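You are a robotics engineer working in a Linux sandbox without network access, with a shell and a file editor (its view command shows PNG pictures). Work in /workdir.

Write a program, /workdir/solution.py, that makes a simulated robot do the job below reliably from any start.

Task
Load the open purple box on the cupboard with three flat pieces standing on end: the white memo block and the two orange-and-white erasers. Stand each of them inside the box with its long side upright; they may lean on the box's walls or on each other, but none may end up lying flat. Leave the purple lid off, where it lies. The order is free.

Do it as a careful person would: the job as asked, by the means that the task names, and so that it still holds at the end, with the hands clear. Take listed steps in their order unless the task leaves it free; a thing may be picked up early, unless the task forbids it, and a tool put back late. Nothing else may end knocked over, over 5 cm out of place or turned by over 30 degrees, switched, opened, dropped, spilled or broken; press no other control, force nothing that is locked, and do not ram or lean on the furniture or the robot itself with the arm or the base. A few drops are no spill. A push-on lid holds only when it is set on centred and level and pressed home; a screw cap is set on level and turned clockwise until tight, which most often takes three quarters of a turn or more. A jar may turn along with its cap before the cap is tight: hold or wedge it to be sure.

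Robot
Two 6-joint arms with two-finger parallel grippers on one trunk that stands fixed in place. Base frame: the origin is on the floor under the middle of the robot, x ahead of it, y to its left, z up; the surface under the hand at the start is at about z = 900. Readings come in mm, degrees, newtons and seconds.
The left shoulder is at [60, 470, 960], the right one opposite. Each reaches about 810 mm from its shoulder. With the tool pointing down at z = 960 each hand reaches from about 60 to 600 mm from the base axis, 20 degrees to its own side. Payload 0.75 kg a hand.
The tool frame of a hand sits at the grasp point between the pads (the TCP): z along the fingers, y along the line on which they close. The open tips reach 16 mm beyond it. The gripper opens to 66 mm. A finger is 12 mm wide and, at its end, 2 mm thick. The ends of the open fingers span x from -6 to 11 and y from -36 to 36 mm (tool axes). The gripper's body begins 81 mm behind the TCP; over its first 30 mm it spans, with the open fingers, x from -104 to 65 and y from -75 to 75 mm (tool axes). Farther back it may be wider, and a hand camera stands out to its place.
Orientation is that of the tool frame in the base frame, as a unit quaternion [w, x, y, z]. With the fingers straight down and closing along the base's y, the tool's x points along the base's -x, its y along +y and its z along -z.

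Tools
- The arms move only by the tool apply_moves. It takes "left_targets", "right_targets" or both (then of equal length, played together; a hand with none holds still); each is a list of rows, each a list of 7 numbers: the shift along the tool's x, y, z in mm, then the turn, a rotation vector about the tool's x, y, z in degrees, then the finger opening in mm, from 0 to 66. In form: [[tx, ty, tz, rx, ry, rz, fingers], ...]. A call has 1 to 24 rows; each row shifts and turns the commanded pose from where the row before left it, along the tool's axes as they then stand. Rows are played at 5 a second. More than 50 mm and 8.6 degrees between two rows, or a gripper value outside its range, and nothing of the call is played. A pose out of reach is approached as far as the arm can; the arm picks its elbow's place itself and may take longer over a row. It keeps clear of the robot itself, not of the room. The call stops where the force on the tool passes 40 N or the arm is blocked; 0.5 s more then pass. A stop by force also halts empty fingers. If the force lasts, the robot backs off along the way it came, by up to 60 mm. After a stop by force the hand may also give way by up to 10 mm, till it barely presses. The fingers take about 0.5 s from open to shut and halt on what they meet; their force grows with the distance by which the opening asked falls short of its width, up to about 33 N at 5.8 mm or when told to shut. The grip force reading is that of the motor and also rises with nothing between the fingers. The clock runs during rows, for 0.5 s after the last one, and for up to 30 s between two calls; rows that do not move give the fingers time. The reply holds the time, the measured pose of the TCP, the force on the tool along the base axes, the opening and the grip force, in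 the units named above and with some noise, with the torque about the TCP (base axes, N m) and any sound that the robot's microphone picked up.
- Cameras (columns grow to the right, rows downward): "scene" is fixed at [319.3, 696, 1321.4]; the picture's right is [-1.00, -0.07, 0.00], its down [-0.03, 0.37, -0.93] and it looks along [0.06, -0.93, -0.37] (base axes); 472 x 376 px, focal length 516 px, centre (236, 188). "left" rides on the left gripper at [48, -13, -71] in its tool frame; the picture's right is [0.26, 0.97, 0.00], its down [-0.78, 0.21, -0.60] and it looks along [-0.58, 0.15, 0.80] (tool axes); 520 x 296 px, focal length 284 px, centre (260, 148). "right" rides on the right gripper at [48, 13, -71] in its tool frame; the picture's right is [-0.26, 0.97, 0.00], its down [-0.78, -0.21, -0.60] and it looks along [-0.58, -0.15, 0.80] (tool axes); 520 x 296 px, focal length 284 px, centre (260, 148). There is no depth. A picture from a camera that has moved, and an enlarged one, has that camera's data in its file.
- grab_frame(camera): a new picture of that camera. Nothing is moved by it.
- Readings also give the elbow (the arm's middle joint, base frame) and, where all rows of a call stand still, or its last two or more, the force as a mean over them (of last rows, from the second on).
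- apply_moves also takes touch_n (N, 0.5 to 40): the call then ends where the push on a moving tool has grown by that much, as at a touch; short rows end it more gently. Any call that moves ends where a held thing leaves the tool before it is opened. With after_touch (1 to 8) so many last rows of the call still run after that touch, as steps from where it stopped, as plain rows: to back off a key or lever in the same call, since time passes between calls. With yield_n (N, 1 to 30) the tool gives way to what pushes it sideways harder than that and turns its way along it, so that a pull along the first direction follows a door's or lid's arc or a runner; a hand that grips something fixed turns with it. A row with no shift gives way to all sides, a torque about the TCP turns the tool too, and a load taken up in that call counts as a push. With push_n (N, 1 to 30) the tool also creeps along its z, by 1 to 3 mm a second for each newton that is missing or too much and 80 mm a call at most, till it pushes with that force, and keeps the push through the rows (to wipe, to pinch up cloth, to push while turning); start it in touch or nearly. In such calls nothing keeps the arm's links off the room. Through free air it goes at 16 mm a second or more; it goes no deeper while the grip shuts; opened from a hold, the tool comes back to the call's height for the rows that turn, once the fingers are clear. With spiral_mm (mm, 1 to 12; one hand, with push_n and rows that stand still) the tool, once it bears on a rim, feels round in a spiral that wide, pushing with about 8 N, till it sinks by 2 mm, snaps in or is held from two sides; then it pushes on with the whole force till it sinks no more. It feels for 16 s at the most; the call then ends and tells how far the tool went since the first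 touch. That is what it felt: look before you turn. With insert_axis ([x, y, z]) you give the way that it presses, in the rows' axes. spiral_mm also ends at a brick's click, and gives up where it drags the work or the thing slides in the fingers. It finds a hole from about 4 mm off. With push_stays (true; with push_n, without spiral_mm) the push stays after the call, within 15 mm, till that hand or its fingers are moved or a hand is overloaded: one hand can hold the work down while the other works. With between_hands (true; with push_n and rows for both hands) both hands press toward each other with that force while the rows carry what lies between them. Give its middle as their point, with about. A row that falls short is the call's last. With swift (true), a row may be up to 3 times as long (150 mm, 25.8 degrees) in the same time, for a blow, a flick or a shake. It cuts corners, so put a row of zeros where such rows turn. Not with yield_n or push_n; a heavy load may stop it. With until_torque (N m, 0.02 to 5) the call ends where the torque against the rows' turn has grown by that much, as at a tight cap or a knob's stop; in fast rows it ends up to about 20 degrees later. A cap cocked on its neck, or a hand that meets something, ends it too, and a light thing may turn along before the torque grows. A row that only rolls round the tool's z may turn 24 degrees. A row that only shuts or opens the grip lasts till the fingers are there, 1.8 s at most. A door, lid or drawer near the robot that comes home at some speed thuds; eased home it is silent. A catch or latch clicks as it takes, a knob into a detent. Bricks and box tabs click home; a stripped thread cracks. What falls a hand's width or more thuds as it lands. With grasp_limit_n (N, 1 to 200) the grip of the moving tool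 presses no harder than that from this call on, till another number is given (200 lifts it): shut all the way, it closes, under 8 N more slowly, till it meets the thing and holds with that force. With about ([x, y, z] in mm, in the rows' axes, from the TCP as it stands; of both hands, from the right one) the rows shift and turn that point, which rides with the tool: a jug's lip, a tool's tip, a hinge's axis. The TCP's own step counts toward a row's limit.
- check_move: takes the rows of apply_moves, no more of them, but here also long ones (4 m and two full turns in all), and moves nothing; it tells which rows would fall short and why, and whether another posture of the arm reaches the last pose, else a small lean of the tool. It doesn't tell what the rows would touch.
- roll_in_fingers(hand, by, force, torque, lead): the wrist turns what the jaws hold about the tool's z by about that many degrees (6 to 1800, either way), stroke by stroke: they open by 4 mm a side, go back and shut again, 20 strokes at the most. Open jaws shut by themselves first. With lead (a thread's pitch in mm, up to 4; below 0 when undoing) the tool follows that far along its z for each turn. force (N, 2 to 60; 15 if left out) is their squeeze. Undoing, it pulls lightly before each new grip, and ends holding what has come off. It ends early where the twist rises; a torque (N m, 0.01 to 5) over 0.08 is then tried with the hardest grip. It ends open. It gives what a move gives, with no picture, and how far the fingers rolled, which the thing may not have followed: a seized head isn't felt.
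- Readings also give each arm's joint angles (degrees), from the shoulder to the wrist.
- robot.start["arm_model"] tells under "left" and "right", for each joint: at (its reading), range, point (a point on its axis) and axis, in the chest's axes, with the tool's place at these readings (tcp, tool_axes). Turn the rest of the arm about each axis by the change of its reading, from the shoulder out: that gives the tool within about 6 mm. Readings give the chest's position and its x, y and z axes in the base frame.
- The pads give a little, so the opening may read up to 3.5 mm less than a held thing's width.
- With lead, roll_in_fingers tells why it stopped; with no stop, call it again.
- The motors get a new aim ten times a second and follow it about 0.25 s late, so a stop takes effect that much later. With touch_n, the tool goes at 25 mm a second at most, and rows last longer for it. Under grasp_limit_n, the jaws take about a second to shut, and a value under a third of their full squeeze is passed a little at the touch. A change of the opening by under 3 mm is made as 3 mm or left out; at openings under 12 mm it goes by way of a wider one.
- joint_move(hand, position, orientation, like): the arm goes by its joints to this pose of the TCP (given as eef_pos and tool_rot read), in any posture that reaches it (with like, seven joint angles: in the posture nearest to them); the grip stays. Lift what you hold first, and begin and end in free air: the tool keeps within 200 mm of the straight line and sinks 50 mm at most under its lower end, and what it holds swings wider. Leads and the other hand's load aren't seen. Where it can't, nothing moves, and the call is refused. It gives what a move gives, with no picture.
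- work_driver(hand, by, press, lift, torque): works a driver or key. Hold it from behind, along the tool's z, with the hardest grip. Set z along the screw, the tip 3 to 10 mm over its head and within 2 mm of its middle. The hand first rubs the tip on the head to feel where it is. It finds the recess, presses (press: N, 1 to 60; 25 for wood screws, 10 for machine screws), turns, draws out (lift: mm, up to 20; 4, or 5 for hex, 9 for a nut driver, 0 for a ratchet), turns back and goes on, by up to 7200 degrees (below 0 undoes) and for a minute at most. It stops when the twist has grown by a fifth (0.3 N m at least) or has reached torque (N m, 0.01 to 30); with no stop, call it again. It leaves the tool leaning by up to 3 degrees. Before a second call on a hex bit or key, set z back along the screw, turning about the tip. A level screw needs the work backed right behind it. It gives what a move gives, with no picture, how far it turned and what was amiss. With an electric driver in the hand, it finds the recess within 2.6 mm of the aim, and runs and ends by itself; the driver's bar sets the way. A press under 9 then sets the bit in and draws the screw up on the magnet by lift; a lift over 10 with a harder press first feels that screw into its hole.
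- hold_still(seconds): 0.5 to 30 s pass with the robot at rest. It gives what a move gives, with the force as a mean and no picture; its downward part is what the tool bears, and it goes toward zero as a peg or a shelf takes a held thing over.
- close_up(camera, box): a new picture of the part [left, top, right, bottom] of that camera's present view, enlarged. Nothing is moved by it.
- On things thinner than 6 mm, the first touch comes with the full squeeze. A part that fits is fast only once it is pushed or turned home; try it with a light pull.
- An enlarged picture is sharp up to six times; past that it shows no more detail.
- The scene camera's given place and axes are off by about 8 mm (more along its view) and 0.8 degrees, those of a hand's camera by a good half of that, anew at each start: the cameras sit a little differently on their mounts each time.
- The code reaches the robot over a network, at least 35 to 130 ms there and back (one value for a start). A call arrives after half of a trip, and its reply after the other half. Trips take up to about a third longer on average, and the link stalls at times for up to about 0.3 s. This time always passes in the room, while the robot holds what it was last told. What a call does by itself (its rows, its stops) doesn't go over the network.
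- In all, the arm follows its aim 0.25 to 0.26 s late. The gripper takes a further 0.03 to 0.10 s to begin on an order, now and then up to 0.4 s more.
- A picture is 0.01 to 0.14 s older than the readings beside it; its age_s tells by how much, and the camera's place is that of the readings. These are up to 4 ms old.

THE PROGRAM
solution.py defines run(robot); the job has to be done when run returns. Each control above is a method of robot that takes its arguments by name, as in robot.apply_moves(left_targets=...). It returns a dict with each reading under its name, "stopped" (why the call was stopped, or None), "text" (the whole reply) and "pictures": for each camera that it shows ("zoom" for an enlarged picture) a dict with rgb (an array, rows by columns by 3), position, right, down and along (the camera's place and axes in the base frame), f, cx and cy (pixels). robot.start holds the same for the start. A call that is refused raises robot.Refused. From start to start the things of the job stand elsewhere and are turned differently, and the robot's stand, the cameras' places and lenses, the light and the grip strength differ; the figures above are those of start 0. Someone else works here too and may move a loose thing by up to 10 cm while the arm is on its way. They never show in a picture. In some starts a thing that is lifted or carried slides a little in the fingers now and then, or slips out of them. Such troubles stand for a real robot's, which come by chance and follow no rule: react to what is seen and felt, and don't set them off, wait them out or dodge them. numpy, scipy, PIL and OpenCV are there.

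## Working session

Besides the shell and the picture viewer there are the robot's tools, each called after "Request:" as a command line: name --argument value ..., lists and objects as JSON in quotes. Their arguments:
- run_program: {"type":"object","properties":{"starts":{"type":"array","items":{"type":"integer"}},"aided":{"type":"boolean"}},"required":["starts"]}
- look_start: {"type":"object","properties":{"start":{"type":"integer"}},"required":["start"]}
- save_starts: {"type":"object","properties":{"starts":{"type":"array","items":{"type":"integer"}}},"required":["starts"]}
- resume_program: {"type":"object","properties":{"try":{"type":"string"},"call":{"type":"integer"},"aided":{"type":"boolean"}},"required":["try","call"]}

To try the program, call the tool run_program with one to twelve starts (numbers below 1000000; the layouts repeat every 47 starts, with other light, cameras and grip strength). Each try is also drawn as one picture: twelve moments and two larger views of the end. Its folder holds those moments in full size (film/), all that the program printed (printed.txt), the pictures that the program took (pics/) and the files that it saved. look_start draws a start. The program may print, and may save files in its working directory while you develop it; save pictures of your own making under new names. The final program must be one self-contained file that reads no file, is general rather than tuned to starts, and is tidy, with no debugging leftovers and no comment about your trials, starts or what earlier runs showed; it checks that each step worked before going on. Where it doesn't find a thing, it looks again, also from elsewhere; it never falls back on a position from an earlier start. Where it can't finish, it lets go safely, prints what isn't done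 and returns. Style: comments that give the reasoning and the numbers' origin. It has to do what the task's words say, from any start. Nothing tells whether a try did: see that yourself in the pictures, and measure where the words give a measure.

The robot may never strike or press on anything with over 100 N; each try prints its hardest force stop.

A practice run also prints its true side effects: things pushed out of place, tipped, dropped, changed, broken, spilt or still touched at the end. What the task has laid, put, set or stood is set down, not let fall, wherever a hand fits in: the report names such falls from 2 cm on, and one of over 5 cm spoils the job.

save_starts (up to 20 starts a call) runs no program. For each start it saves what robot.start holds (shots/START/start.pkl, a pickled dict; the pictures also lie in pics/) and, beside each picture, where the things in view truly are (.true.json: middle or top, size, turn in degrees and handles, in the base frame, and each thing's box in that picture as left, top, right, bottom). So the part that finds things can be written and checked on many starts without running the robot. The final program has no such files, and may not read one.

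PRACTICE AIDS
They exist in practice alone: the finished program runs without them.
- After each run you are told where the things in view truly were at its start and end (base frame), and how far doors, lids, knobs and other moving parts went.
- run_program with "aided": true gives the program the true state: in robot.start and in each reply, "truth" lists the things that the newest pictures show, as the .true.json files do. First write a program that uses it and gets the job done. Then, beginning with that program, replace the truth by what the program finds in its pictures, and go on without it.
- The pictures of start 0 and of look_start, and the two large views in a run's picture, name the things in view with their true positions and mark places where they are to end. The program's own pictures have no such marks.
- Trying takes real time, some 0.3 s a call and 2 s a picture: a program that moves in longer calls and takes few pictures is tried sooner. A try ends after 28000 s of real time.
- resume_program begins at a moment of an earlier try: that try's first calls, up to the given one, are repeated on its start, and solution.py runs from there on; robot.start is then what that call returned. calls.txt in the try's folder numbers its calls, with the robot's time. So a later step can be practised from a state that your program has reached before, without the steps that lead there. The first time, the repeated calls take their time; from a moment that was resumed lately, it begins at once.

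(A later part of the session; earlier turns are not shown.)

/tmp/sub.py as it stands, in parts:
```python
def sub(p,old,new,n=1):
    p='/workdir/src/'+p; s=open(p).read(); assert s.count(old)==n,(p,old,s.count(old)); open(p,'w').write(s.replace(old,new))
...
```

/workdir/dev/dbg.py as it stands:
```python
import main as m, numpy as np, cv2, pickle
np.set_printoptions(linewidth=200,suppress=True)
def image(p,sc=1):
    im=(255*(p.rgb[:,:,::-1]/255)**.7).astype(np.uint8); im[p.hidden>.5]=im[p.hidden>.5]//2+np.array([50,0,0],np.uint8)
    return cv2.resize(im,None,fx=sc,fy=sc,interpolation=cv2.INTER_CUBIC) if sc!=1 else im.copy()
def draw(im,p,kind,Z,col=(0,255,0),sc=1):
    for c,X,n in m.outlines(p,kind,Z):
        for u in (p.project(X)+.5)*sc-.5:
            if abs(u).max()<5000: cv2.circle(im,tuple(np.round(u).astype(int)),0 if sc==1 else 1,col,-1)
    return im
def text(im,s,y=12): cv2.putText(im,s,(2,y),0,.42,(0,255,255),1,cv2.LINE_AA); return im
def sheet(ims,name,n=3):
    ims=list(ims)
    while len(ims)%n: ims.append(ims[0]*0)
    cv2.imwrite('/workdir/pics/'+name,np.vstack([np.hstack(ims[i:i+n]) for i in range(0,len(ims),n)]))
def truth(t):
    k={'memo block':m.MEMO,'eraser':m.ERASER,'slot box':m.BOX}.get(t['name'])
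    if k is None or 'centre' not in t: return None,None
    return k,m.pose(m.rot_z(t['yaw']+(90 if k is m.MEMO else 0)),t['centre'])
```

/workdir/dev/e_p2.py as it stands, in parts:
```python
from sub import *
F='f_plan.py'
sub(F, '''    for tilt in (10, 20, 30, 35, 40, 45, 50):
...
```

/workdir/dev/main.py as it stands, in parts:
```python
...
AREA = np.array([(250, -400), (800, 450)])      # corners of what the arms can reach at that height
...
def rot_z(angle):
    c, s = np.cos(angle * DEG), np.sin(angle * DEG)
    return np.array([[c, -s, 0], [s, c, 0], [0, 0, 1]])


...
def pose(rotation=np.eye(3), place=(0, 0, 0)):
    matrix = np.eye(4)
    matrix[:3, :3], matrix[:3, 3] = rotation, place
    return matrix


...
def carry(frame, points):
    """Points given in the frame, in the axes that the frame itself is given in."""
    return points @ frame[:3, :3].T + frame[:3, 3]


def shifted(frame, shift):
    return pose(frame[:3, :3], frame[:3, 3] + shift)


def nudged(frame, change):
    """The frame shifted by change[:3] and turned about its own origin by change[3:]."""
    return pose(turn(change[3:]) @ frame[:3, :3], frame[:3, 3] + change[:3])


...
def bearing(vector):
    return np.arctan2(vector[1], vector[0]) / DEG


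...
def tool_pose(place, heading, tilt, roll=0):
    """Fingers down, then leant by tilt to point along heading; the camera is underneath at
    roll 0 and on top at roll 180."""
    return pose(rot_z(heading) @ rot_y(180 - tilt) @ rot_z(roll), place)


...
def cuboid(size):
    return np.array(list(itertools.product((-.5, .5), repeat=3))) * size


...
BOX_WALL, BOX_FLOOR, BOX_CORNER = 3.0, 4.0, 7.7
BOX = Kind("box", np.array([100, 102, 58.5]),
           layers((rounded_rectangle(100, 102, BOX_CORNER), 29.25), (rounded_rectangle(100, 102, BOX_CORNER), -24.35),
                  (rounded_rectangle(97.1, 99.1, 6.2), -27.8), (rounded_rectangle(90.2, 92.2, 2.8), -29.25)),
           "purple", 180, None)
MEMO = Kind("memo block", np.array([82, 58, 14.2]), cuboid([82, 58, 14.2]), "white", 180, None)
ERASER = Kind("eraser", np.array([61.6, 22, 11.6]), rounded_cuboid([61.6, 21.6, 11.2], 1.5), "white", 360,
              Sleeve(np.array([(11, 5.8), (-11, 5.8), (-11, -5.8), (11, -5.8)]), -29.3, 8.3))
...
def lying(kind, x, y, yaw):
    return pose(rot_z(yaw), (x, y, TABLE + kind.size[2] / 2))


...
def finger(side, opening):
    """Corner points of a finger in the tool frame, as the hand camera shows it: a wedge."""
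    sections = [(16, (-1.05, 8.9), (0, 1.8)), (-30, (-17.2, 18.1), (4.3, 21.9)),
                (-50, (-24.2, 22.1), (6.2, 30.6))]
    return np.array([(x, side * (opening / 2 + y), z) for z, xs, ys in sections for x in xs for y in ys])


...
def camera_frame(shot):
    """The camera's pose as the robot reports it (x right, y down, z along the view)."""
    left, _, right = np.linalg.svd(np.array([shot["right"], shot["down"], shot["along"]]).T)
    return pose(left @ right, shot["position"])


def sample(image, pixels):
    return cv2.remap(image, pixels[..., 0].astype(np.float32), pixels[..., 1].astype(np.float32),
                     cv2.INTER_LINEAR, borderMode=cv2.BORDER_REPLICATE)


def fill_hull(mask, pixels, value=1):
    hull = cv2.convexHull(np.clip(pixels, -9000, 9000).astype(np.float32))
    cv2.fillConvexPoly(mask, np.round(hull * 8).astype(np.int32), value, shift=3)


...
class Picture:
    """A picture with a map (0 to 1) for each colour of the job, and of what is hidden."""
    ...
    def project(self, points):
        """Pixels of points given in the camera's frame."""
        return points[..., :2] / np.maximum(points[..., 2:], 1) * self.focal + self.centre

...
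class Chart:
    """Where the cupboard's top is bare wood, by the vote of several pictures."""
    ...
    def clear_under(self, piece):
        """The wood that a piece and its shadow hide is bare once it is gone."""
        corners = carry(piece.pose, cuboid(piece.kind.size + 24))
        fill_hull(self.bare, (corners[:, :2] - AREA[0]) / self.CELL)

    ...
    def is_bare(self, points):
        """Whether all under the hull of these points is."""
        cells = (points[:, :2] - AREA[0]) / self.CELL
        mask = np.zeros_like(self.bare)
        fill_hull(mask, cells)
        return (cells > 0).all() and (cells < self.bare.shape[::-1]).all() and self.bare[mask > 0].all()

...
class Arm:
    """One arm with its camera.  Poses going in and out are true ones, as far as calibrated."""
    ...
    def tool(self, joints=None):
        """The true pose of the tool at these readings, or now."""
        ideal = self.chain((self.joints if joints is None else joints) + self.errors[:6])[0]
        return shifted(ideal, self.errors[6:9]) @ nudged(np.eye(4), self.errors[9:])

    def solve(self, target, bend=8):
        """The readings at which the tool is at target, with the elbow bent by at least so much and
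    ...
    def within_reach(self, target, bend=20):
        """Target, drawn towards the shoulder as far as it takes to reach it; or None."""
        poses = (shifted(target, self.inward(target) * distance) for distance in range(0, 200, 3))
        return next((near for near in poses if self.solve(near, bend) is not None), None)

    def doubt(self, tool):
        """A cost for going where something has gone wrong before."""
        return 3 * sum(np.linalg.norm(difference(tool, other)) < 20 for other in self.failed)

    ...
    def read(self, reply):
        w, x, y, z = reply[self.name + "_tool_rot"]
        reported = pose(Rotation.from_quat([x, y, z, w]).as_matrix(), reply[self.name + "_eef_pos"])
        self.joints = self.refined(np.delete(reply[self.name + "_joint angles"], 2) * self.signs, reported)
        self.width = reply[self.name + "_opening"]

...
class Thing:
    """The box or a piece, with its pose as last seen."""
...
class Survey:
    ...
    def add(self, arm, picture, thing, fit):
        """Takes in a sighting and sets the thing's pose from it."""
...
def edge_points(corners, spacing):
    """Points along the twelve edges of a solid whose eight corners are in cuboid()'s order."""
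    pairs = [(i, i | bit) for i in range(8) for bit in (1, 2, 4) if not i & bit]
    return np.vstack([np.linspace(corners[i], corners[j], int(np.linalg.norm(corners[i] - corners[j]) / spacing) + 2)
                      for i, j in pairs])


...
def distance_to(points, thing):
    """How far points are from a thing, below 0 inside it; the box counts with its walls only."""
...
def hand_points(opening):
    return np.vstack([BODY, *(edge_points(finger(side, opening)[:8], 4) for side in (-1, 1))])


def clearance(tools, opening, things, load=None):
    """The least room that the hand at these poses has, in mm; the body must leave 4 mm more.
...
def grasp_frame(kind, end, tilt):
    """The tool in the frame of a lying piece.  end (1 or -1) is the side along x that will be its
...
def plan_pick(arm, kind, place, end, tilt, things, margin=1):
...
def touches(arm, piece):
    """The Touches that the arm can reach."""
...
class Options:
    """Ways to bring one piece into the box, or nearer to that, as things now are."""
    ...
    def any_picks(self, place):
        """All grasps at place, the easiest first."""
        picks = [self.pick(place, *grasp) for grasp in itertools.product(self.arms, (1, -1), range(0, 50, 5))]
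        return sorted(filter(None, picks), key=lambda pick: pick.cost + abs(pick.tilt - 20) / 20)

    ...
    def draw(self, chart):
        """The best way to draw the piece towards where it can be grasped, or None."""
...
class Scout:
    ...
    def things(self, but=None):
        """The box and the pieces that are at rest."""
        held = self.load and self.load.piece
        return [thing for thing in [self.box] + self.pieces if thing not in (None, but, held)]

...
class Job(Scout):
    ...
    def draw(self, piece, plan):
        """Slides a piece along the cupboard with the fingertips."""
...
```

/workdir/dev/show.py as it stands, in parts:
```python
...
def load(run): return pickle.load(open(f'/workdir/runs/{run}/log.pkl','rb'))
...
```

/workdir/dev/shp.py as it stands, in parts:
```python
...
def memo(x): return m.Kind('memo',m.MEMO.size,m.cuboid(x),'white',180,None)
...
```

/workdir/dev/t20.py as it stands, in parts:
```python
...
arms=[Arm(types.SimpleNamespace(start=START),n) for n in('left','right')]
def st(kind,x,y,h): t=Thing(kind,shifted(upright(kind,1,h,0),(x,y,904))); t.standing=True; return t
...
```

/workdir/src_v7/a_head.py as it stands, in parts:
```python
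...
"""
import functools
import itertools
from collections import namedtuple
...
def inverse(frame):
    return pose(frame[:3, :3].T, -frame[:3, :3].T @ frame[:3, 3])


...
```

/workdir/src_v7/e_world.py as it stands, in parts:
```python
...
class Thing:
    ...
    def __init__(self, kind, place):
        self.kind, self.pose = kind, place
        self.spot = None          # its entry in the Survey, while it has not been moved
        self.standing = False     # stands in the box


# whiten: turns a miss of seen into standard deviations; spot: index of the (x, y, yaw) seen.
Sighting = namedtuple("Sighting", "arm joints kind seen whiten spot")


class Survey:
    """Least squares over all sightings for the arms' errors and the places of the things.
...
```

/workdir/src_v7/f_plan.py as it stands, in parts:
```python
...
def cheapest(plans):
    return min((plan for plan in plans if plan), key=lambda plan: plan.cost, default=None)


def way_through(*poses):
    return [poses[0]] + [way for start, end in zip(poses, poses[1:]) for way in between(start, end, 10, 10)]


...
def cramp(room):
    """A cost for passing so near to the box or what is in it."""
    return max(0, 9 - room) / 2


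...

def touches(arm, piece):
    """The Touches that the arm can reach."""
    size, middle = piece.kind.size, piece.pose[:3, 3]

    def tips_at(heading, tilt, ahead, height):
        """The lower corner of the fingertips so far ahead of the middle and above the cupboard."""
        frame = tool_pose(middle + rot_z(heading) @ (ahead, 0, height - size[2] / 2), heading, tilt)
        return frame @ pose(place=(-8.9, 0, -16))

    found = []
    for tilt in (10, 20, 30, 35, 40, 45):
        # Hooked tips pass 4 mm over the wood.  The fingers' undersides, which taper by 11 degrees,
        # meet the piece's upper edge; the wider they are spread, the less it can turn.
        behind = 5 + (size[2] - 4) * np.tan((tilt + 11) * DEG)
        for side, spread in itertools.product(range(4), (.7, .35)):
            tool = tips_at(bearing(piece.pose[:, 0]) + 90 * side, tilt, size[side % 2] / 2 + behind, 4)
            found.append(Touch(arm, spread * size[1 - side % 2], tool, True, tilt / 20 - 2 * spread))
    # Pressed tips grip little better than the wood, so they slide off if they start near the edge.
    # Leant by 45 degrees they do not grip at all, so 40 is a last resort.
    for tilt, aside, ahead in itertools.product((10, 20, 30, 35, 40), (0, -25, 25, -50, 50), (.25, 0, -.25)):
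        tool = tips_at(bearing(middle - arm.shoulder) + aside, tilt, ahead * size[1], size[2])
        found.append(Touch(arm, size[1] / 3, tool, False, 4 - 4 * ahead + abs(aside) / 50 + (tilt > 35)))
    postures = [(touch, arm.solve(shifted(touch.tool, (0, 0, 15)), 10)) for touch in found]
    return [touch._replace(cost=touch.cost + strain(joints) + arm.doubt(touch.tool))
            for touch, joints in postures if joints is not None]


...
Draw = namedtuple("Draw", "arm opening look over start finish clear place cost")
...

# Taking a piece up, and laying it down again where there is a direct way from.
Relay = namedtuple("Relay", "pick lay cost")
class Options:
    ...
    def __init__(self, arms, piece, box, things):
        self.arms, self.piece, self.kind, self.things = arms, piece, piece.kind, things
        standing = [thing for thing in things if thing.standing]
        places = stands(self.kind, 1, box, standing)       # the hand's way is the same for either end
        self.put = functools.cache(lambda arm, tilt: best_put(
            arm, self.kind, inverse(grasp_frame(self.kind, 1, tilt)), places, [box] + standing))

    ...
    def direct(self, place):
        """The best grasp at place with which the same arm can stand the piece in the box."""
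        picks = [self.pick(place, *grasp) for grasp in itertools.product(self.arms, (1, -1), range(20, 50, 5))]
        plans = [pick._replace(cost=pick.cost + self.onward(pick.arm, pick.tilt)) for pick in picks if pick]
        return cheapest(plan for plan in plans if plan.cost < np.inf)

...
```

```bash
cd /workdir/dev; cat t5.py; cat > t23.py <<'EOF'
"layout 46: why no way to the memo"
from t20 import *
import main as M
def chart_for(angle,flat=()):
    c=Chart.__new__(Chart); xs,ys=np.meshgrid(*(np.arange(a,b,3) for a,b in AREA.T))
    P=np.dstack([xs,ys])@rot_z(angle)[:2,:2]
    c.top=((P[...,0]>292)&(P[...,0]<743)&(P[...,1]>flat[0])).astype(np.uint8); c.bare=c.top.copy()
    for t in flat[1:]: fill_hull(c.bare,(t[:,:2]-AREA[0])/3,0)
    return c
box=Thing(BOX,lying(BOX,581,-201,-125)); memo=Thing(MEMO,lying(MEMO,727,-211,34))
er=[st(ERASER,589,-161,60),st(ERASER,601,-236,-30)]
chart=chart_for(-45,(30,carry(lying(BOX,488,-332,-45),cuboid(BOX.size+4)),carry(box.pose,cuboid(BOX.size+6))))
if __name__=='__main__':
  for things in([box],[box]+er):
    o=Options(arms,memo,box,things); print('picks',len(o.any_picks(memo.pose)),'draw',o.draw(chart))
    for arm in arms:
        for t in touches(arm,memo):
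            print(arm.name,t.hooked,'head %.0f tilt %.0f'%(bearing(t.tool[:,2]),np.degrees(np.arccos(-t.tool[2,2]))),np.round(t.tool[:3,3]),'cost %.1f'%t.cost,'room %.1f'%clearance([t.tool],t.opening,things))
    for tilt in range(20,50,5):
        p=memo.pose@grasp_frame(MEMO,1,tilt); q=arms[1].solve(p,5); print(tilt,q is not None and q.round(),clearance([p],66,things))
EOF
python3 t23.py
```

```text
"offline planner: shown layouts (no args) or random ones (seed range)"
from dbg import *
import os,json,time,sys
class R: pass
START=pickle.load(open('../shots/0/start.pkl','rb'))
def chart(x0,y0):
    c=m.Chart.__new__(m.Chart); xs,ys=np.meshgrid(*(np.arange(a,b,3) for a,b in m.AREA.T))
    b=(xs>x0-295)&(xs<x0+135)&(ys>y0-65)&~((abs(xs-x0)<54)&(abs(ys-y0)<55))&~((abs(xs-580)<110)&(abs(ys-y0-570)<82))
    c.bare=b.astype(np.uint8); return c
def layout(s):
    T=json.load(open(f'../shots/{s}/pics/000_scene.true.json'))['things']; out=[]; x0,y0=580,None
    for t in T:
        if t['name']=='slotted lid': x0,y0=t['centre'][:2]
        if t['name']=='notebook' and y0 is None: y0=t['centre'][1]-570
        k,O=truth(t)
        if k: out.append(m.Thing(k,m.lying(k,*O[:2,3],m.bearing(O[:,0]))))
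    return out,x0,y0
SH=sorted(int(x) for x in os.listdir('../shots'))
def rand(seed):
    g=np.random.default_rng(seed); T,x0,y0=layout(SH[seed%len(SH)]); c=chart(x0,y0)
    while 1:
        N=[m.Thing(t.kind,m.lying(t.kind,*(t.pose[:2,3]+g.uniform(-1,1,2)*(25 if t.kind is m.BOX else 50)),g.uniform(0,360))) for t in T]
        if all(c.is_bare(m.carry(t.pose,m.cuboid(t.kind.size+10))) for t in N) and all(m.distance_to(m.carry(a.pose,m.edge_points(m.cuboid(a.kind.size),4)),b).min()>15 and np.linalg.norm((a.pose-b.pose)[:2,3])>(60 if m.BOX.name in(a.kind.name,b.kind.name) else 30) for a in N for b in N if a is not b): return N,x0,y0
def sim(name,T,x0,y0):
    r=R(); r.start=START; j=m.Job(r); out=[name,'box%s'%[t for t in T if t.kind is m.BOX][0].pose[:2,3].round()]; t0=time.time()
    j.box=[t for t in T if t.kind is m.BOX][0]; j.pieces=[t for t in T if t.kind is not m.BOX]
    init=' '.join('%s%s%.0f'%(t.kind.name[0],t.pose[:2,3].round(),m.bearing(t.pose[:,0])) for t in T)
    for a in j.arms: a.calibrated=True
    def mk():
        j.chart=chart(x0,y0)
        for t in j.things(): m.fill_hull(j.chart.bare,(m.carry(t.pose,m.cuboid(t.kind.size+6))[:,:2]-m.AREA[0])/3,0)
    j.make_chart=mk; mk()
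    edge=lambda p: min(p[0]-x0+295,x0+135-p[0],p[1]-y0+65)
    def pick(p,pl): j.load=m.Load(pl.arm,p,m.inverse(pl.grasp)@p.pose,pl); out.append('| %s %s a%d c%.1f'%(p.kind.name[:3],pl.arm.name[0],pl.tilt,pl.cost)); j.chart.clear_under(p); t1=time.time(); h=j.hoist(pl); out.append('E%.0f>%.0f(%.0f,%.1fs)'%(edge(p.pose[:3,3]),edge((h[-1]@j.load.hold)[:3,3]),np.linalg.norm((h[-1]-pl.over)[:2,3]),time.time()-t1))
    def put():
        a,p,h,e=j.load; e=e.end; u=m.best_put(a,p.kind,h,m.stands(p.kind,e,j.box,j.standing()),j.things())
        if u is None: raise m.Trouble('no put')
        sg=m.pose(m.rot_y(8),m.PINCH-m.rot_y(8)@m.PINCH+(0,0,4))@h
        v=m.best_put(a,p.kind,sg,m.stands(p.kind,e,j.box,j.standing()),j.things())
        if v is None: out.append('SAGFAIL')
        out.append('@%.0f'%(m.rot_z(u.stand.heading)[:,0]@(u.stand.place-j.box.pose)[:3,3]))
        p.pose=u.stand.place; ln=np.degrees(np.arccos(abs(p.pose[2,0]))); p.pose=j.on_foot(p); p.standing=True; j.load=None; out.append('h%.0f l%.0f q%.0f/%.0f'%(u.stand.heading,ln,*a.solve(u.down)[[2,4]]))
    def lay(pl): pl=pl.grasp@j.load.hold; j.load.piece.pose=pl; j.load=None; out.append('LAY%s%.0f'%(pl[:2,3].round(),m.bearing(pl[:,0])))
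    def draw(p,pl): out.append('| %s %s %s%s c%.1f'%('HOOK' if np.allclose((pl.place-p.pose)[:2,3],(pl.finish-pl.start)[:2,3]) else 'PRESS',p.kind.name[:3],pl.arm.name[0],(pl.place-p.pose)[:2,3].round(),pl.cost)); p.pose=pl.place
    j.pick,j.put,j.lay,j.draw=pick,put,lay,draw
    try:
        for i in range(12):
            w=[p for p in j.pieces if not p.standing]
            if not w: break
            j.advance(w)
        else: raise m.Trouble('loop')
    except m.Trouble as e: out.append('FAIL %s %s'%(e,init))
    print(*out,'%.0fs'%(time.time()-t0),flush=True)
if __name__=='__main__':
    if sys.argv[1]=='s':
        for s in (map(int,sys.argv[2:]) if sys.argv[2:] else SH): sim(str(s),*layout(s))
    else:
        for s in map(int,sys.argv[2:]): sim('r%d'%s,*rand(s))
picks 0 draw None
right False head 21 tilt 40 [ 724. -212.  932.] cost 7.3 room -3.7
right False head 21 tilt 40 [ 710. -218.  932.] cost 6.6 room -4.7
right False head -4 tilt 40 [ 709. -210.  932.] cost 9.3 room -5.2
right False head 46 tilt 40 [ 715. -224.  932.] cost 9.3 room -3.5
20 False -1.5856334206154097
25 False -3.180897646400809
30 [ 18.  59.  25.   8.  67. -17.] -4.635818755657283
35 [ 18.  52.  42.  11.  54. -20.] -5.119148301210316
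40 [ 18.  47.  52.  15.  43. -24.] -4.159523815091916
45 [ 17.  44.  59.  21.  34. -30.] -5.068222752097128
picks 0 draw None
right False head 21 tilt 40 [ 724. -212.  932.] cost 7.3 room -3.7
right False head 21 tilt 40 [ 710. -218.  932.] cost 6.6 room -4.7
right False head -4 tilt 40 [ 709. -210.  932.] cost 9.3 room -9.8
right False head 46 tilt 40 [ 715. -224.  932.] cost 9.3 room -3.5
20 False -1.5856334206154097
25 False -3.180897646400809
30 [ 18.  59.  25.   8.  67. -17.] -4.635818755657283
35 [ 18.  52.  42.  11.  54. -20.] -5.711110619417627
40 [ 18.  47.  52.  15.  43. -24.] -7.699593776557594
45 [ 17.  44.  59.  21.  34. -30.] -9.37527427827688
```

```bash
cd /workdir/dev; cat > t24.py <<'EOF'
"layout 46: brute force touches"
from t23 import *
def hp(opening):
    boxes=[((-40, -75, -140), (40, 75, -81)), ((-25, -opening/2-31, -81), (25, opening/2+31, -50)),((35, -32, -100), (65, 32, -60)), ((-108, -25, -120), (-40, 25, -96))]
    B=np.vstack([edge_points(cuboid(np.subtract(h,l))+np.add(h,l)/2,4) for l,h in boxes])
    return B,np.vstack([edge_points(finger(s,opening)[:8],4) for s in(-1,1)])
arm=arms[1]; res=[]
for opening in(19,):
  B,F=hp(opening)
  for roll,tilt,head in itertools.product(range(0,360,30),(25,30,35,40),range(-10,80,10)):
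    R=tool_pose((0,0,0),head,tilt,roll); tips=carry(R,np.vstack([finger(s,opening)[:4] for s in(-1,1)])); low=tips[tips[:,2]<tips[:,2].min()+.1].mean(0)
    for u,v in itertools.product((-30,-20,-10,0),(-15,0,15)):
        T=shifted(R,carry(memo.pose,np.array([u,v,7.1]))-low)
        q=arm.solve(shifted(T,(0,0,15)),10)
        if q is None: continue
        room=min(min(distance_to(carry(T,B),t).min()-4,distance_to(carry(T,F),t).min()) for t in [box]+er)
        res.append((room,opening,roll,tilt,head,u,v,round(q[2])))
res.sort(reverse=True)
seen=collections.Counter()
for r in res:
    k=r[1:4]; seen[k]+=1
    if seen[k]<=2 and r[0]>0: print('%.1f'%r[0],r[1:])
EOF
python3 t24.py
```

```text
21.8 (19, 270, 40, 50, -30, -15, 31)
13.7 (19, 330, 40, 50, -30, -15, 21)
13.7 (19, 150, 40, 50, -30, -15, 26)
12.5 (19, 240, 40, 60, -30, 15, 28)
11.5 (19, 60, 40, 50, -30, -15, 24)
11.4 (19, 210, 40, 50, -30, -15, 38)
10.6 (19, 270, 40, 60, -30, 15, 27)
10.2 (19, 240, 35, 40, -20, 15, 24)
10.1 (19, 210, 40, 60, -30, 0, 29)
9.3 (19, 210, 35, 50, -30, 0, 27)
9.2 (19, 240, 40, 50, -30, -15, 33)
9.1 (19, 240, 35, 30, -20, 0, 26)
8.0 (19, 60, 40, 40, -20, -15, 27)
7.4 (19, 150, 35, 40, -30, -15, 22)
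7.1 (19, 90, 40, 50, -30, -15, 26)
6.2 (19, 0, 35, 40, -30, -15, 25)
5.4 (19, 330, 40, 40, -20, -15, 27)
5.4 (19, 150, 40, 40, -20, -15, 31)
5.3 (19, 0, 40, 60, -30, 15, 25)
5.2 (19, 0, 40, 50, -30, -15, 31)
5.0 (19, 270, 35, 40, -30, -15, 24)
4.2 (19, 300, 40, 50, -30, -15, 27)
4.2 (19, 120, 40, 50, -30, -15, 26)
3.3 (19, 180, 35, 50, -30, 0, 26)
3.3 (19, 210, 30, 20, -30, 15, 23)
2.8 (19, 0, 35, 40, -30, 0, 31)
2.4 (19, 180, 35, 30, -20, -15, 30)
2.0 (19, 30, 40, 50, -30, -15, 31)
1.8 (19, 210, 35, 10, -30, 0, 36)
1.8 (19, 60, 35, 30, -30, -15, 26)
1.5 (19, 210, 30, 30, -30, 15, 24)
1.5 (19, 90, 40, 40, -20, -15, 29)
1.4 (19, 180, 40, 60, -30, 0, 25)
1.0 (19, 180, 40, 60, -30, 15, 32)
0.3 (19, 180, 30, 30, -30, 0, 24)
```

```bash
cd /workdir; grep -h -A14 'DRAW' runs/0[2-4]*/log.txt | grep -E 'DRAW|drawn' | cut -c1-140 | tail -70; ls dev
```

```text
[250 304] DRAW [646.4 206.8 906.7] yaw 44.9 tilt 0.1 -> [604.  249.3] open 57
[229 244] DRAW [576.4 113.4 906.8] yaw 18.6 tilt 0.4 -> [563.6 151.3] open 29
[229 253] DRAW [613.3 256.8 907.1] yaw 63.1 tilt 0.3 -> [575.4 224.3] open 19
[246 284] drawn [559.1 208.  907. ] yaw 56.0 tilt 0.3
[273 314] DRAW [614.6 255.3 907.1] yaw 63.3 tilt 0.0 -> [594.6 256.8] open 19
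[289 344] drawn [586.7 256.9 907. ] yaw 61.8 tilt 0.2
[297 360] DRAW [578.1 112.1 907.1] yaw 18.0 tilt 0.0 -> [579.7 132.1] open 19
[313 393] drawn [581.2 136.9 907.3] yaw 19.4 tilt 0.3
[289 314] DRAW [647.  207.8 907.1] yaw 44.9 tilt 0.0 -> [618.8 236.2] open 19
[305 349] drawn [617.5 242.6 904.3] yaw 56.5 tilt 10.6
[331 372] DRAW [617.5 242.6 904.3] yaw 56.5 tilt 10.6 -> [548.9 228.6] open 19
[350 410] drawn [532.5 225.1 904.4] yaw 51.7 tilt 10.3
[267 312] DRAW [522.1  60.1 905.8] yaw 134.7 tilt 0.0 -> [549.8  48.4] open 7
[281 359] drawn [549.3  49.6 906.1] yaw 132.7 tilt 0.2
[348 406] DRAW [679.6 127.3 907.1] yaw 96.3 tilt 0.0 -> [640.6 158.6] open 19
[395 471] DRAW [675.9 128.6 906.9] yaw 96.7 tilt 0.1 -> [636.6 159.6] open 19
[411 504] drawn [608.8 181.  907.1] yaw 100.8 tilt 0.1
[263 284] DRAW [579.  107.3 906.4] yaw 18.7 tilt 0.5 -> [566.2 145.2] open 29
[279 315] drawn [567.7 139.  907.7] yaw 17.8 tilt 0.2
[255 286] DRAW [614.4 256.4 907.1] yaw 63.3 tilt 0.0 -> [578.6 274.4] open 57
[271 315] drawn [582.1 271.7 906.6] yaw 62.9 tilt 0.1
[300 335] DRAW [647.1 207.9 907.1] yaw 45.0 tilt 0.0 -> [590.5 264.5] open 57
[337 414] DRAW [680.5 126.  907.1] yaw 96.1 tilt 0.0 -> [641.6 157.4] open 19
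[378 470] DRAW [681.2 124.1 907.3] yaw 96.0 tilt 0.1 -> [642.4 155.6] open 19
[421 528] DRAW [679.1 126.  907.2] yaw 96.3 tilt 0.1 -> [640.1 157.3] open 19
[466 589] DRAW [678.  126.3 906.9] yaw 96.9 tilt 0.1 -> [638.7 157.2] open 19
[253 297] DRAW [680.8 126.8 907.1] yaw 96.2 tilt 0.0 -> [641.9 158.1] open 19
[398 442] DRAW [679.8 126.9 907.1] yaw 96.2 tilt 0.0 -> [640.9 158.3] open 19
[412 468] drawn [609.1 185.1 907. ] yaw 100.3 tilt 0.1
[295 338] DRAW [613.7 255.9 907.1] yaw 63.3 tilt 0.0 -> [578.  273.9] open 57
[311 369] drawn [580.6 271.9 906.9] yaw 62.7 tilt 0.0
[277 319] DRAW [680.3 126.8 907.1] yaw 96.2 tilt 0.0 -> [641.9 138.1] open 19
[294 349] drawn [620.7 146.  907. ] yaw 102.1 tilt 0.0
[430 509] DRAW [614.4 256.1 907.1] yaw 63.3 tilt 0.0 -> [574.5 259.1] open 57
[446 540] drawn [579.6 259.9 906.8] yaw 63.0 tilt 0.1
[375 429] DRAW [679.5 127.1 907.1] yaw 96.2 tilt 0.0 -> [660.3 132.7] open 19
[391 460] drawn [654.4 136.5 906.9] yaw 101.1 tilt 0.1
[269 292] DRAW [576.6 107.3 907. ] yaw 18.5 tilt 0.4 -> [564.  145.2] open 29
[306 337] DRAW [613.7 256.5 906.7] yaw 63.5 tilt 0.1 -> [576.  223.7] open 19
[275 308] DRAW [647.9 209.2 907.1] yaw 44.9 tilt 0.0 -> [577.3 280. ] open 57
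[244 254] DRAW [523.2  61.1 905.8] yaw 135.1 tilt 0.0 -> [560.1  76.5] open 7
[296 339] DRAW [679.3 126.  907.1] yaw 96.2 tilt 0.0 -> [640.9 137.2] open 19
[312 372] drawn [613.3 143.9 907.2] yaw 95.5 tilt 0.1
[327 401] DRAW [614.5 256.  907.1] yaw 63.3 tilt 0.0 -> [578.7 273.9] open 57
__pycache__
a.out
b.out
bx.pkl
col.py
dbg.py
e1.py
e2.py
e3.py
e4.py
e5.py
e_p1.py
e_p2.py
emod.py
er.pkl
extra.py
feat.py
ffit.py
fit1.py
fit1.txt
fit2.py
fit2.txt
fits.pkl
fr.py
fr2.py
fv.py
j1.py
j2.py
j3.py
j4.py
kin.py
main.py
mode.txt
mountpics.pkl
mounts.pkl
probe_drag.py
probe_drag2.py
probe_release.py
probe_replay.py
probe_upend.py
show.py
shp.py
sub.py
t1.py
t10.py
t11.py
t12.py
t13.py
t14.py
t15.py
t16.py
t17.py
t18.pkl
t18.py
t19.py
t2.py
t20.py
t21.py
t22.py
t23.py
t24.py
t3.py
t4.py
t5.out
t5.py
t6.py
t7.py
t8.py
t9.py
vis.py
wrap.py
wrapper.py
```

```bash
cd /workdir; cp -r src src_v8; cd dev; python3 - <<'EOF'
from sub import *
sub('a_head.py','import functools\n','import copy\nimport functools\n')
sub('e_world.py','''        self.standing = False     # stands in the box
''','''        self.standing = False     # stands in the box

    def moved(self, shift):
        """The thing as it would be after this shift."""
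        other = copy.copy(self)
        other.pose = shifted(self.pose, shift)
        return other
''')
sub('f_plan.py','''# Taking a piece up, and laying it down again''','''def plan_slide(arm, box, shift, things):
    """The best Draw for the box itself, with the fingers astride one of its walls; or None."""
    opening, plans = 24, []
    for side, wall, tilt in itertools.product(range(4), (-1, 1), (10, 20, 30, 40)):
        heading = bearing(box.pose[:, 0]) + 90 * side
        forward, left, _ = rot_z(heading).T
        across = wall * (BOX.size[1 - side % 2] - BOX_WALL) / 2 * left
        start = tips_at(box.pose[:3, 3] + across + (0, 0, BOX.size[2] / 2 - 15), heading, tilt)    # a pad's length deep
        over, finish = shifted(start, (0, 0, 27)), shifted(start, shift)
        look = arm.within_reach(shifted(start, (0, 0, 90) - across - 110 * forward))
        clear = arm.within_reach(shifted(finish, (0, 0, 70)), 12)
        joints = [arm.solve(tool, 15) for tool in (over, finish, shifted(over, shift))]
        if look is None or clear is None or any(each is None for each in joints):
            continue
        room = clearance(way_through(look, over, start), opening, things)
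        if room > 5:
            cost = max(map(strain, joints)) + abs(tilt - 20) / 20 + arm.doubt(start) + cramp(room)
            plans.append(Draw(arm, opening, look, over, start, finish, clear, shifted(box.pose, shift), cost))
    return cheapest(plans)


# Taking a piece up, and laying it down again''')
sub('f_plan.py','''def touches(arm, piece):
    """The Touches that the arm can reach."""
    size, middle = piece.kind.size, piece.pose[:3, 3]

    def tips_at(heading, tilt, ahead, height):
        """The lower corner of the fingertips so far ahead of the middle and above the cupboard."""
        frame = tool_pose(middle + rot_z(heading) @ (ahead, 0, height - size[2] / 2), heading, tilt)
        return frame @ pose(place=(-8.9, 0, -16))
''','''def tips_at(place, heading, tilt):
    """The tool's pose with the lower corner of the fingertips at place."""
    return tool_pose(place, heading, tilt) @ pose(place=(-8.9, 0, -16))


def touches(arm, piece):
    """The Touches that the arm can reach."""
    size, middle = piece.kind.size, piece.pose[:3, 3]

    def touching(heading, tilt, ahead, height):
        """With the tips so far ahead of the piece's middle and above the cupboard."""
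        return tips_at(middle + rot_z(heading) @ (ahead, 0, height - size[2] / 2), heading, tilt)
''')
sub('f_plan.py','tool = tips_at(bearing(piece.pose','tool = touching(bearing(piece.pose')
sub('f_plan.py','tool = tips_at(bearing(middle','tool = touching(bearing(middle')
sub('f_plan.py','''        self.arms, self.piece, self.kind, self.things = arms, piece, piece.kind, things
''','''        self.arms, self.piece, self.kind, self.box, self.things = arms, piece, piece.kind, box, things
''')
s=open('/workdir/src/f_plan.py').read().rstrip('\n')+'''

    def slide(self, chart, slid):
        """The best way to slide the box, which has been slid so far already, to where it leaves a
        direct way for the piece; or None.  It stays well within the 5 cm that the task allows."""
        chart, outline = copy.deepcopy(chart), carry(self.box.pose, cuboid(BOX.size + 10))
        chart.clear_under(self.box)
        loose = [thing for thing in self.things if thing is not self.box and not thing.standing]
        contents = [thing for thing in self.things if thing.standing]
        best = None
        for angle, distance in itertools.product(range(0, 360, 30), (20, 34)):
            shift = rot_z(angle)[:, 0] * distance - slid
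            box, *standing = (thing.moved(shift) for thing in [self.box] + contents)
            edges = np.vstack([carry(thing.pose, edge_points(cuboid(thing.kind.size), 6))
                               for thing in loose + [self.piece]])
            if not chart.is_bare(np.vstack([outline, outline + shift])) or distance_to(edges, box).min() < 10:
                continue
            onward = Options(self.arms, self.piece, box, [box] + standing + loose).direct(self.piece.pose)
            plan = onward and cheapest(plan_slide(arm, self.box, shift, self.things) for arm in self.arms)
            best = cheapest([best, plan and plan._replace(cost=plan.cost + onward.cost + distance / 30)])
        return best


'''
open('/workdir/src/f_plan.py','w').write(s)
EOF
cd ..; ./build.sh; cd dev; cat > t25.py <<'EOF'
from t23 import *
import time
for things in([box],[box]+er):
    t0=time.time(); o=Options(arms,memo,box,things); chart.clear_under(memo); p=o.slide(chart,np.zeros(3))
    print(p and ((p.place-box.pose)[:2,3].round(),p.start[:3,3].round(),bearing(p.start[:,2]),np.degrees(np.arccos(-p.start[2,2])),p.cost,p.arm.solve(p.start).round()),time.time()-t0)
    if p:
        b=box.moved((p.place-box.pose)[:3,3]); d=Options(arms,memo,b,[b]+[t.moved((p.place-box.pose)[:3,3]) for t in things[1:]]).direct(memo.pose); print(d.tilt,d.cost,clearance([d.grasp],66,[b]))
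        cam=inverse(p.look@p.arm.mount); X=carry(cam@box.pose,cuboid(BOX.size)); print((X[:,:2]/X[:,2:]*284+(260,148)).round().tolist(),X[:,2].round())
EOF
python3 t25.py
```

```text
None 14.430081367492676
None 28.509804010391235
```

```bash
cd /workdir/dev; cat > t26.py <<'EOF'
from t23 import *
arm=arms[1]
for d in(20,34,42):
  for a in range(0,360,30):
    sh=rot_z(a)[:,0]*d; b=box.moved(sh)
    out=[]
    for tilt in(30,35,40):
        g=memo.pose@grasp_frame(MEMO,1,tilt); pk=plan_pick(arm,MEMO,memo.pose,1,tilt,[b])
        over=shifted(g,(0,0,20.2)-8*g[:3,2]*(1,1,0)); look=arm.within_reach(shifted(g,(0,0,10)-70*g[:3,2]))
        out.append('%d: %.1f %.1f %.1f %s'%(tilt,clearance([g],66,[b]),clearance([over],66,[b]),clearance(way_through(look,over),66,[b]),pk and round(pk.cost,1)))
    s=plan_slide(arm,box,sh,[box])
    print(d,a,' | '.join(out),'slide',s and round(s.cost,1))
EOF
python3 t26.py
```

```text
20 0 30: -4.3 -2.8 -2.8 None | 35: -3.4 -4.5 -4.5 None | 40: -4.7 -4.7 -4.7 None slide 0.0
20 30 30: -5.4 -2.7 -2.7 None | 35: -5.3 -5.0 -5.0 None | 40: -4.3 -2.9 -3.8 None slide 0.0
20 60 30: -2.9 -0.3 -0.3 None | 35: -4.2 -0.5 -0.5 None | 40: -5.3 -1.5 -1.5 None slide 0.0
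20 90 30: -4.6 7.9 7.9 None | 35: -4.1 4.4 4.4 None | 40: -5.5 1.1 1.1 None slide 0.0
20 120 30: -1.4 8.6 8.6 None | 35: -3.2 4.1 4.1 None | 40: -4.6 -0.6 -0.6 None slide 0.0
20 150 30: 0.3 9.1 9.1 None | 35: -1.4 4.6 4.6 None | 40: -5.0 -0.2 -0.2 None slide 0.0
20 180 30: -2.8 8.4 8.4 None | 35: -5.0 4.0 4.0 None | 40: -4.6 -0.6 -0.6 None slide 0.0
20 210 30: -1.5 4.8 4.8 None | 35: -3.9 2.5 1.7 None | 40: -4.5 -0.2 -1.9 None slide 0.0
20 240 30: -4.6 -3.0 -3.0 None | 35: -4.9 -4.5 -4.5 None | 40: -5.5 -4.6 -4.6 None slide 0.0
20 270 30: -4.4 -2.7 -2.7 None | 35: -5.2 -4.3 -4.3 None | 40: -5.3 -5.1 -5.1 None slide 0.0
20 300 30: -2.6 -1.4 -1.4 None | 35: -1.8 -1.2 -1.4 None | 40: -5.3 -1.0 -3.6 None slide 0.0
20 330 30: -1.1 -0.9 -1.4 None | 35: -2.3 -1.3 -1.4 None | 40: -3.5 -1.5 -4.1 None slide 0.0
34 0 30: -5.3 -3.0 -3.0 None | 35: -3.8 -3.7 -3.7 None | 40: -4.7 -2.3 -2.5 None slide 0.0
34 30 30: -5.3 -1.3 -1.3 None | 35: -4.3 -0.7 -1.4 None | 40: -5.1 -4.5 -4.5 None slide 0.1
34 60 30: -1.7 1.8 1.8 None | 35: -3.0 0.7 0.7 None | 40: -4.1 -0.6 -0.6 None slide 0.0
34 90 30: -0.1 9.0 9.0 None | 35: -1.8 4.5 4.5 None | 40: -5.0 -0.4 -0.4 None slide 0.0
34 120 30: 7.5 15.8 15.8 None | 35: 1.2 12.1 12.1 None | 40: 0.1 9.1 9.1 None slide 0.0
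34 150 30: 7.5 18.2 18.2 None | 35: 0.6 14.8 14.8 None | 40: -3.0 12.0 12.0 None slide 0.0
34 180 30: 8.0 13.5 13.5 None | 35: 2.3 9.6 9.6 None | 40: -1.3 6.2 6.2 None slide 0.0
34 210 30: -1.3 8.8 8.8 None | 35: -5.4 4.0 4.0 None | 40: -3.1 -0.6 -0.6 None slide 0.0
34 240 30: -5.2 -3.0 -3.0 None | 35: -4.9 -4.8 -4.8 None | 40: -4.3 -5.2 -5.2 None slide 0.0
34 270 30: -4.0 0.3 0.3 None | 35: -5.3 -0.4 -2.1 None | 40: -3.1 -1.5 -4.2 None slide 0.0
34 300 30: -5.3 -1.2 -1.4 None | 35: -1.8 -0.7 -1.6 None | 40: -4.0 -1.4 -4.2 None slide 0.0
34 330 30: -2.9 -1.3 -1.3 None | 35: -4.3 -1.4 -2.9 None | 40: -5.5 -2.1 -4.2 None slide 0.0
42 0 30: -5.3 -1.7 -1.7 None | 35: -4.8 -4.3 -4.3 None | 40: -5.0 -4.1 -4.1 None slide 0.4
42 30 30: -3.1 -1.2 -1.5 None | 35: -4.7 -1.0 -1.4 None | 40: -3.5 -1.3 -1.3 None slide 0.5
42 60 30: -1.0 2.5 2.5 None | 35: -2.3 1.4 1.4 None | 40: -4.7 -0.6 -0.6 None slide 0.3
42 90 30: 4.4 11.1 11.1 None | 35: 0.7 6.8 6.8 None | 40: -3.7 2.8 2.8 None slide 0.0
42 120 30: 8.0 21.8 21.8 None | 35: 1.0 18.7 18.7 None | 40: -3.8 13.5 13.5 None slide 0.0
42 150 30: 9.7 25.2 25.2 None | 35: 3.2 21.1 21.1 None | 40: -0.0 13.6 13.6 None slide 0.0
42 180 30: 7.5 18.8 18.8 None | 35: 0.6 15.3 15.3 None | 40: -3.5 12.6 12.6 None slide 0.0
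42 210 30: 6.4 12.8 12.8 None | 35: 0.8 6.9 6.9 None | 40: -3.8 1.1 1.1 None slide 0.0
42 240 30: -5.1 -3.0 -3.0 None | 35: -4.2 -5.0 -5.0 None | 40: -4.7 -4.5 -4.5 None slide 0.0
42 270 30: -5.5 -3.0 -3.0 None | 35: -4.5 -5.0 -5.0 None | 40: -4.6 -5.2 -5.2 None slide 0.0
42 300 30: -4.5 -3.0 -3.0 None | 35: -5.4 -4.0 -4.0 None | 40: -5.3 -3.2 -3.2 None slide 0.0
42 330 30: -4.4 -2.6 -2.6 None | 35: -3.1 -5.3 -5.3 None | 40: -4.9 -3.6 -4.4 None slide 0.0
```

```bash
cd /workdir/dev; cat > t27.py <<'EOF'
"BODY over scene pictures"
from t20 import *
import sys,glob,cv2
ims=[]
for s in sys.argv[1:]:
    S=pickle.load(open(f'../shots/{s}/start.pkl','rb')); shot=S['pictures']['scene']; p=Picture(shot); cam=camera_frame(shot)
    im=cv2.resize((255*(p.rgb[:,:,::-1]/255)**.45).astype(np.uint8),None,fx=3,fy=3,interpolation=cv2.INTER_CUBIC)
    for n in('left','right'):
        a=Arm(types.SimpleNamespace(start=S),n); T=a.tool()
        for u in (p.project(carry(inverse(cam)@T,hand_points(66)))+.5)*3: cv2.circle(im,tuple(u.astype(int)),1,(0,255,0),-1)
    ims.append(im[:760])
cv2.imwrite('/workdir/pics/m1.png',np.vstack(ims))
EOF
ls ../shots; python3 t27.py 0 7
```

```text
0
1
10
11
12
13
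15
16
17
18
19
3
4
6
7
8
9
```

View /workdir/pics/m1.png

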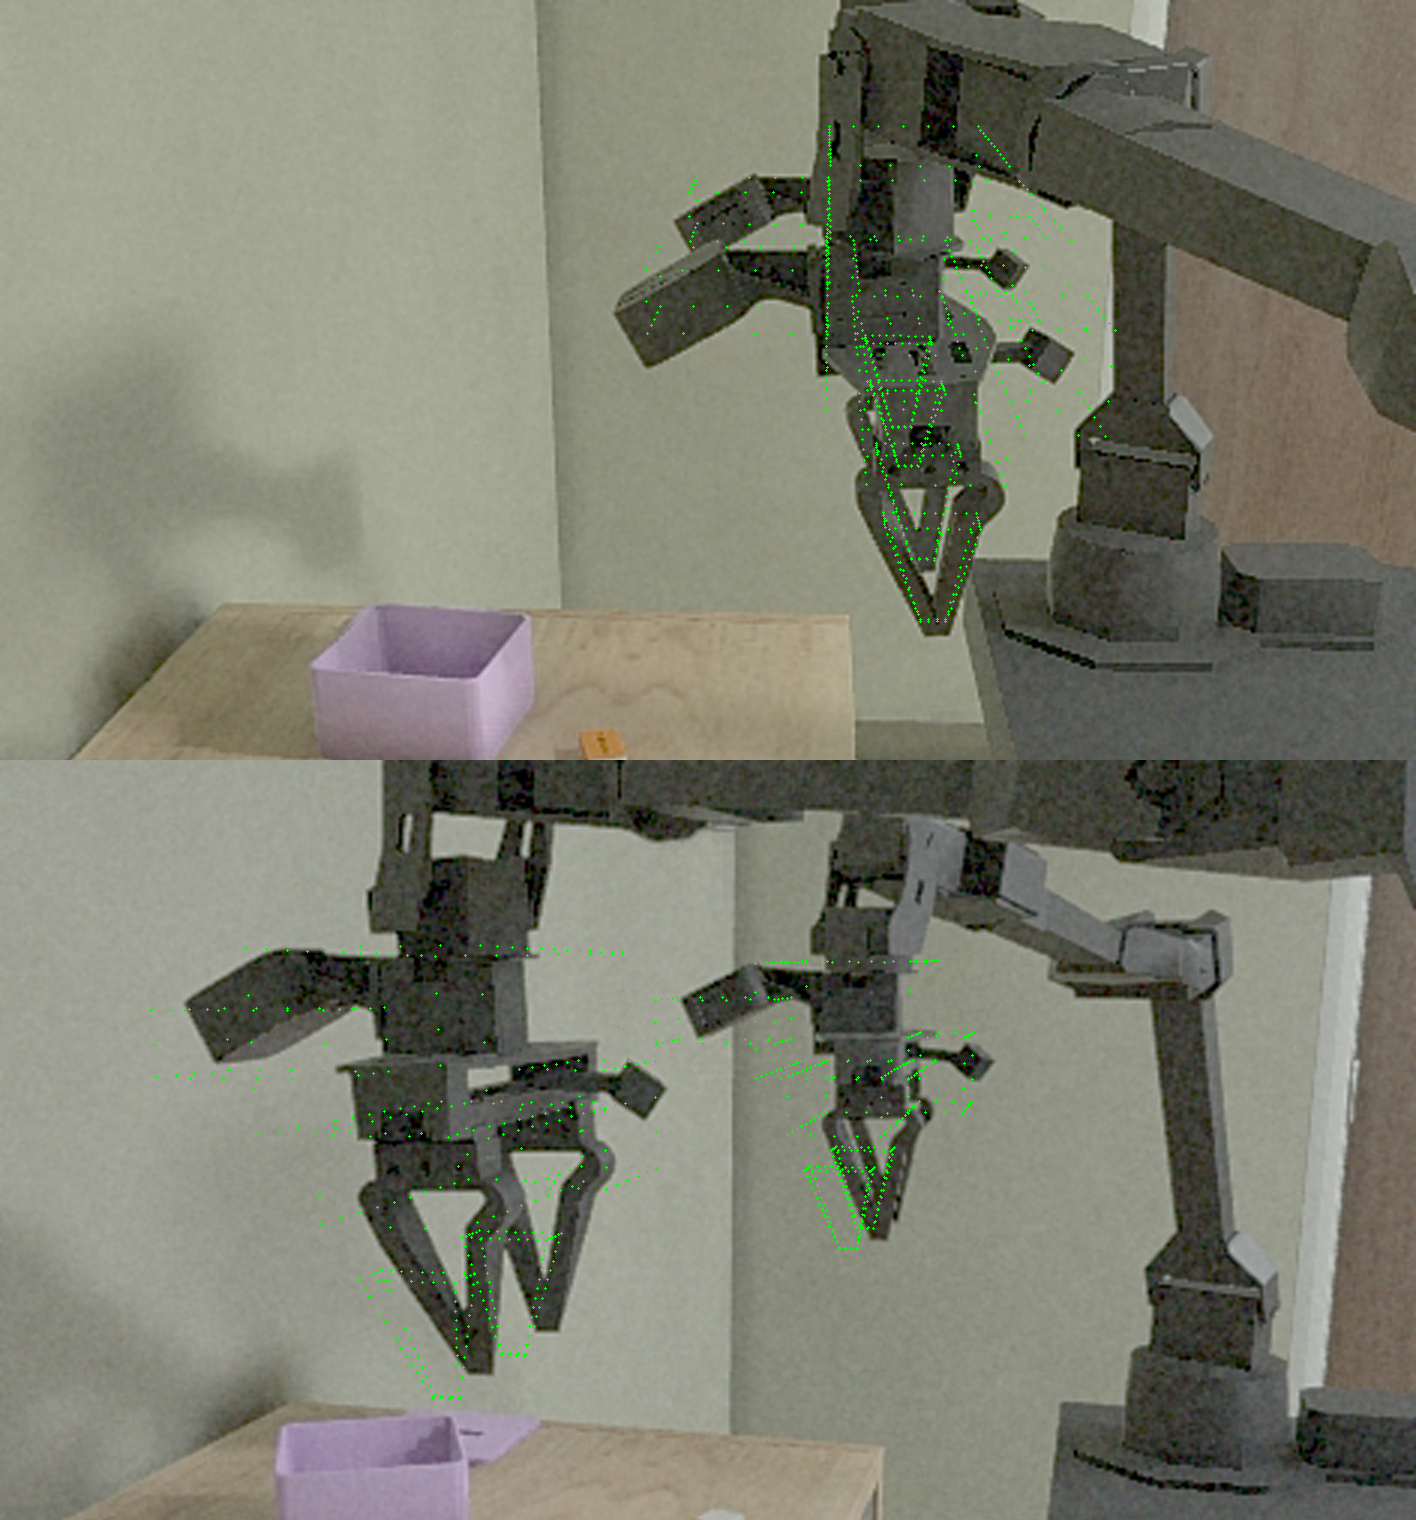

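```bash
cd /workdir/dev; cat > t27.py <<'EOF'
"BODY over scene pictures, aligned on the dark silhouette of the fingers"
from t20 import *
import sys,glob,cv2
from scipy.optimize import minimize
BOXES=[((-25,-75,-112),(25,75,-81)),((-25,-64,-81),(25,64,-50)),((25,-32,-100),(65,32,-60)),((-108,-25,-140),(-25,25,-96))]
ims=[]
for s in sys.argv[1:]:
    S=pickle.load(open(f'../shots/{s}/start.pkl','rb')); shot=S['pictures']['scene']; p=Picture(shot); cam=camera_frame(shot)
    g=p.rgb.mean(2); dark=cv2.GaussianBlur((g<.45*np.median(g)).astype(np.float32),(0,0),1)
    arm=min((Arm(types.SimpleNamespace(start=S),n) for n in('left','right')),key=lambda a:np.linalg.norm(a.tool()[:3,3]-cam[:3,3]))
    T=inverse(cam)@arm.tool(); F=np.vstack([edge_points(finger(k,66)[:8],4) for k in(-1,1)])
    tips=np.array([(x,k*34,z) for k in(-1,1) for x,z in((4,20),(4,22),(14,16),(-6,16),(-12,0),(17,0))])
    def sc(v):
        X=nudged(T,v); return -sample(dark,p.project(carry(X,F))[None]).mean()+.7*sample(dark,p.project(carry(X,tips))[None]).mean()+(v[:3]@v[:3])/40000+(v[3:]@v[3:])/2000
    v=min((np.array([a,b,0,0,0,c]) for a in range(-30,31,2) for b in range(-30,31,2) for c in(-4,-2,0,2,4)),key=sc); X=nudged(T,v)
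    c=p.project(carry(X,np.array([-15,0,-60.]))); k=6; h=75
    M=np.array([[k,0,(h-c[0])*k],[0,k,(h-c[1])*k]])
    im=cv2.warpAffine((255*(p.rgb[:,:,::-1]/255)**.45).astype(np.uint8),M,(2*h*k,2*h*k),flags=cv2.INTER_CUBIC)
    for col,P in [((0,255,0),F)]+[(c_,edge_points(cuboid(np.subtract(b,a))+np.add(a,b)/2,2)) for (a,b),c_ in zip(BOXES,[(0,0,255),(255,0,0),(0,255,255),(255,0,255)])]:
        for u in p.project(carry(X,P))@M[:,:2].T+M[:,2]: cv2.circle(im,tuple(u.astype(int)),1,col,-1)
    ims.append(im); print(s,v)
sheet(ims,'m1.png',2)
EOF
python3 t27.py 0 7 4 9
```

```text
0 [-2  2  0  0  0 -4]
7 [ 10 -10   0   0   0   0]
4 [  6 -10   0   0   0   0]
9 [ 6 10  0  0  0 -2]
```

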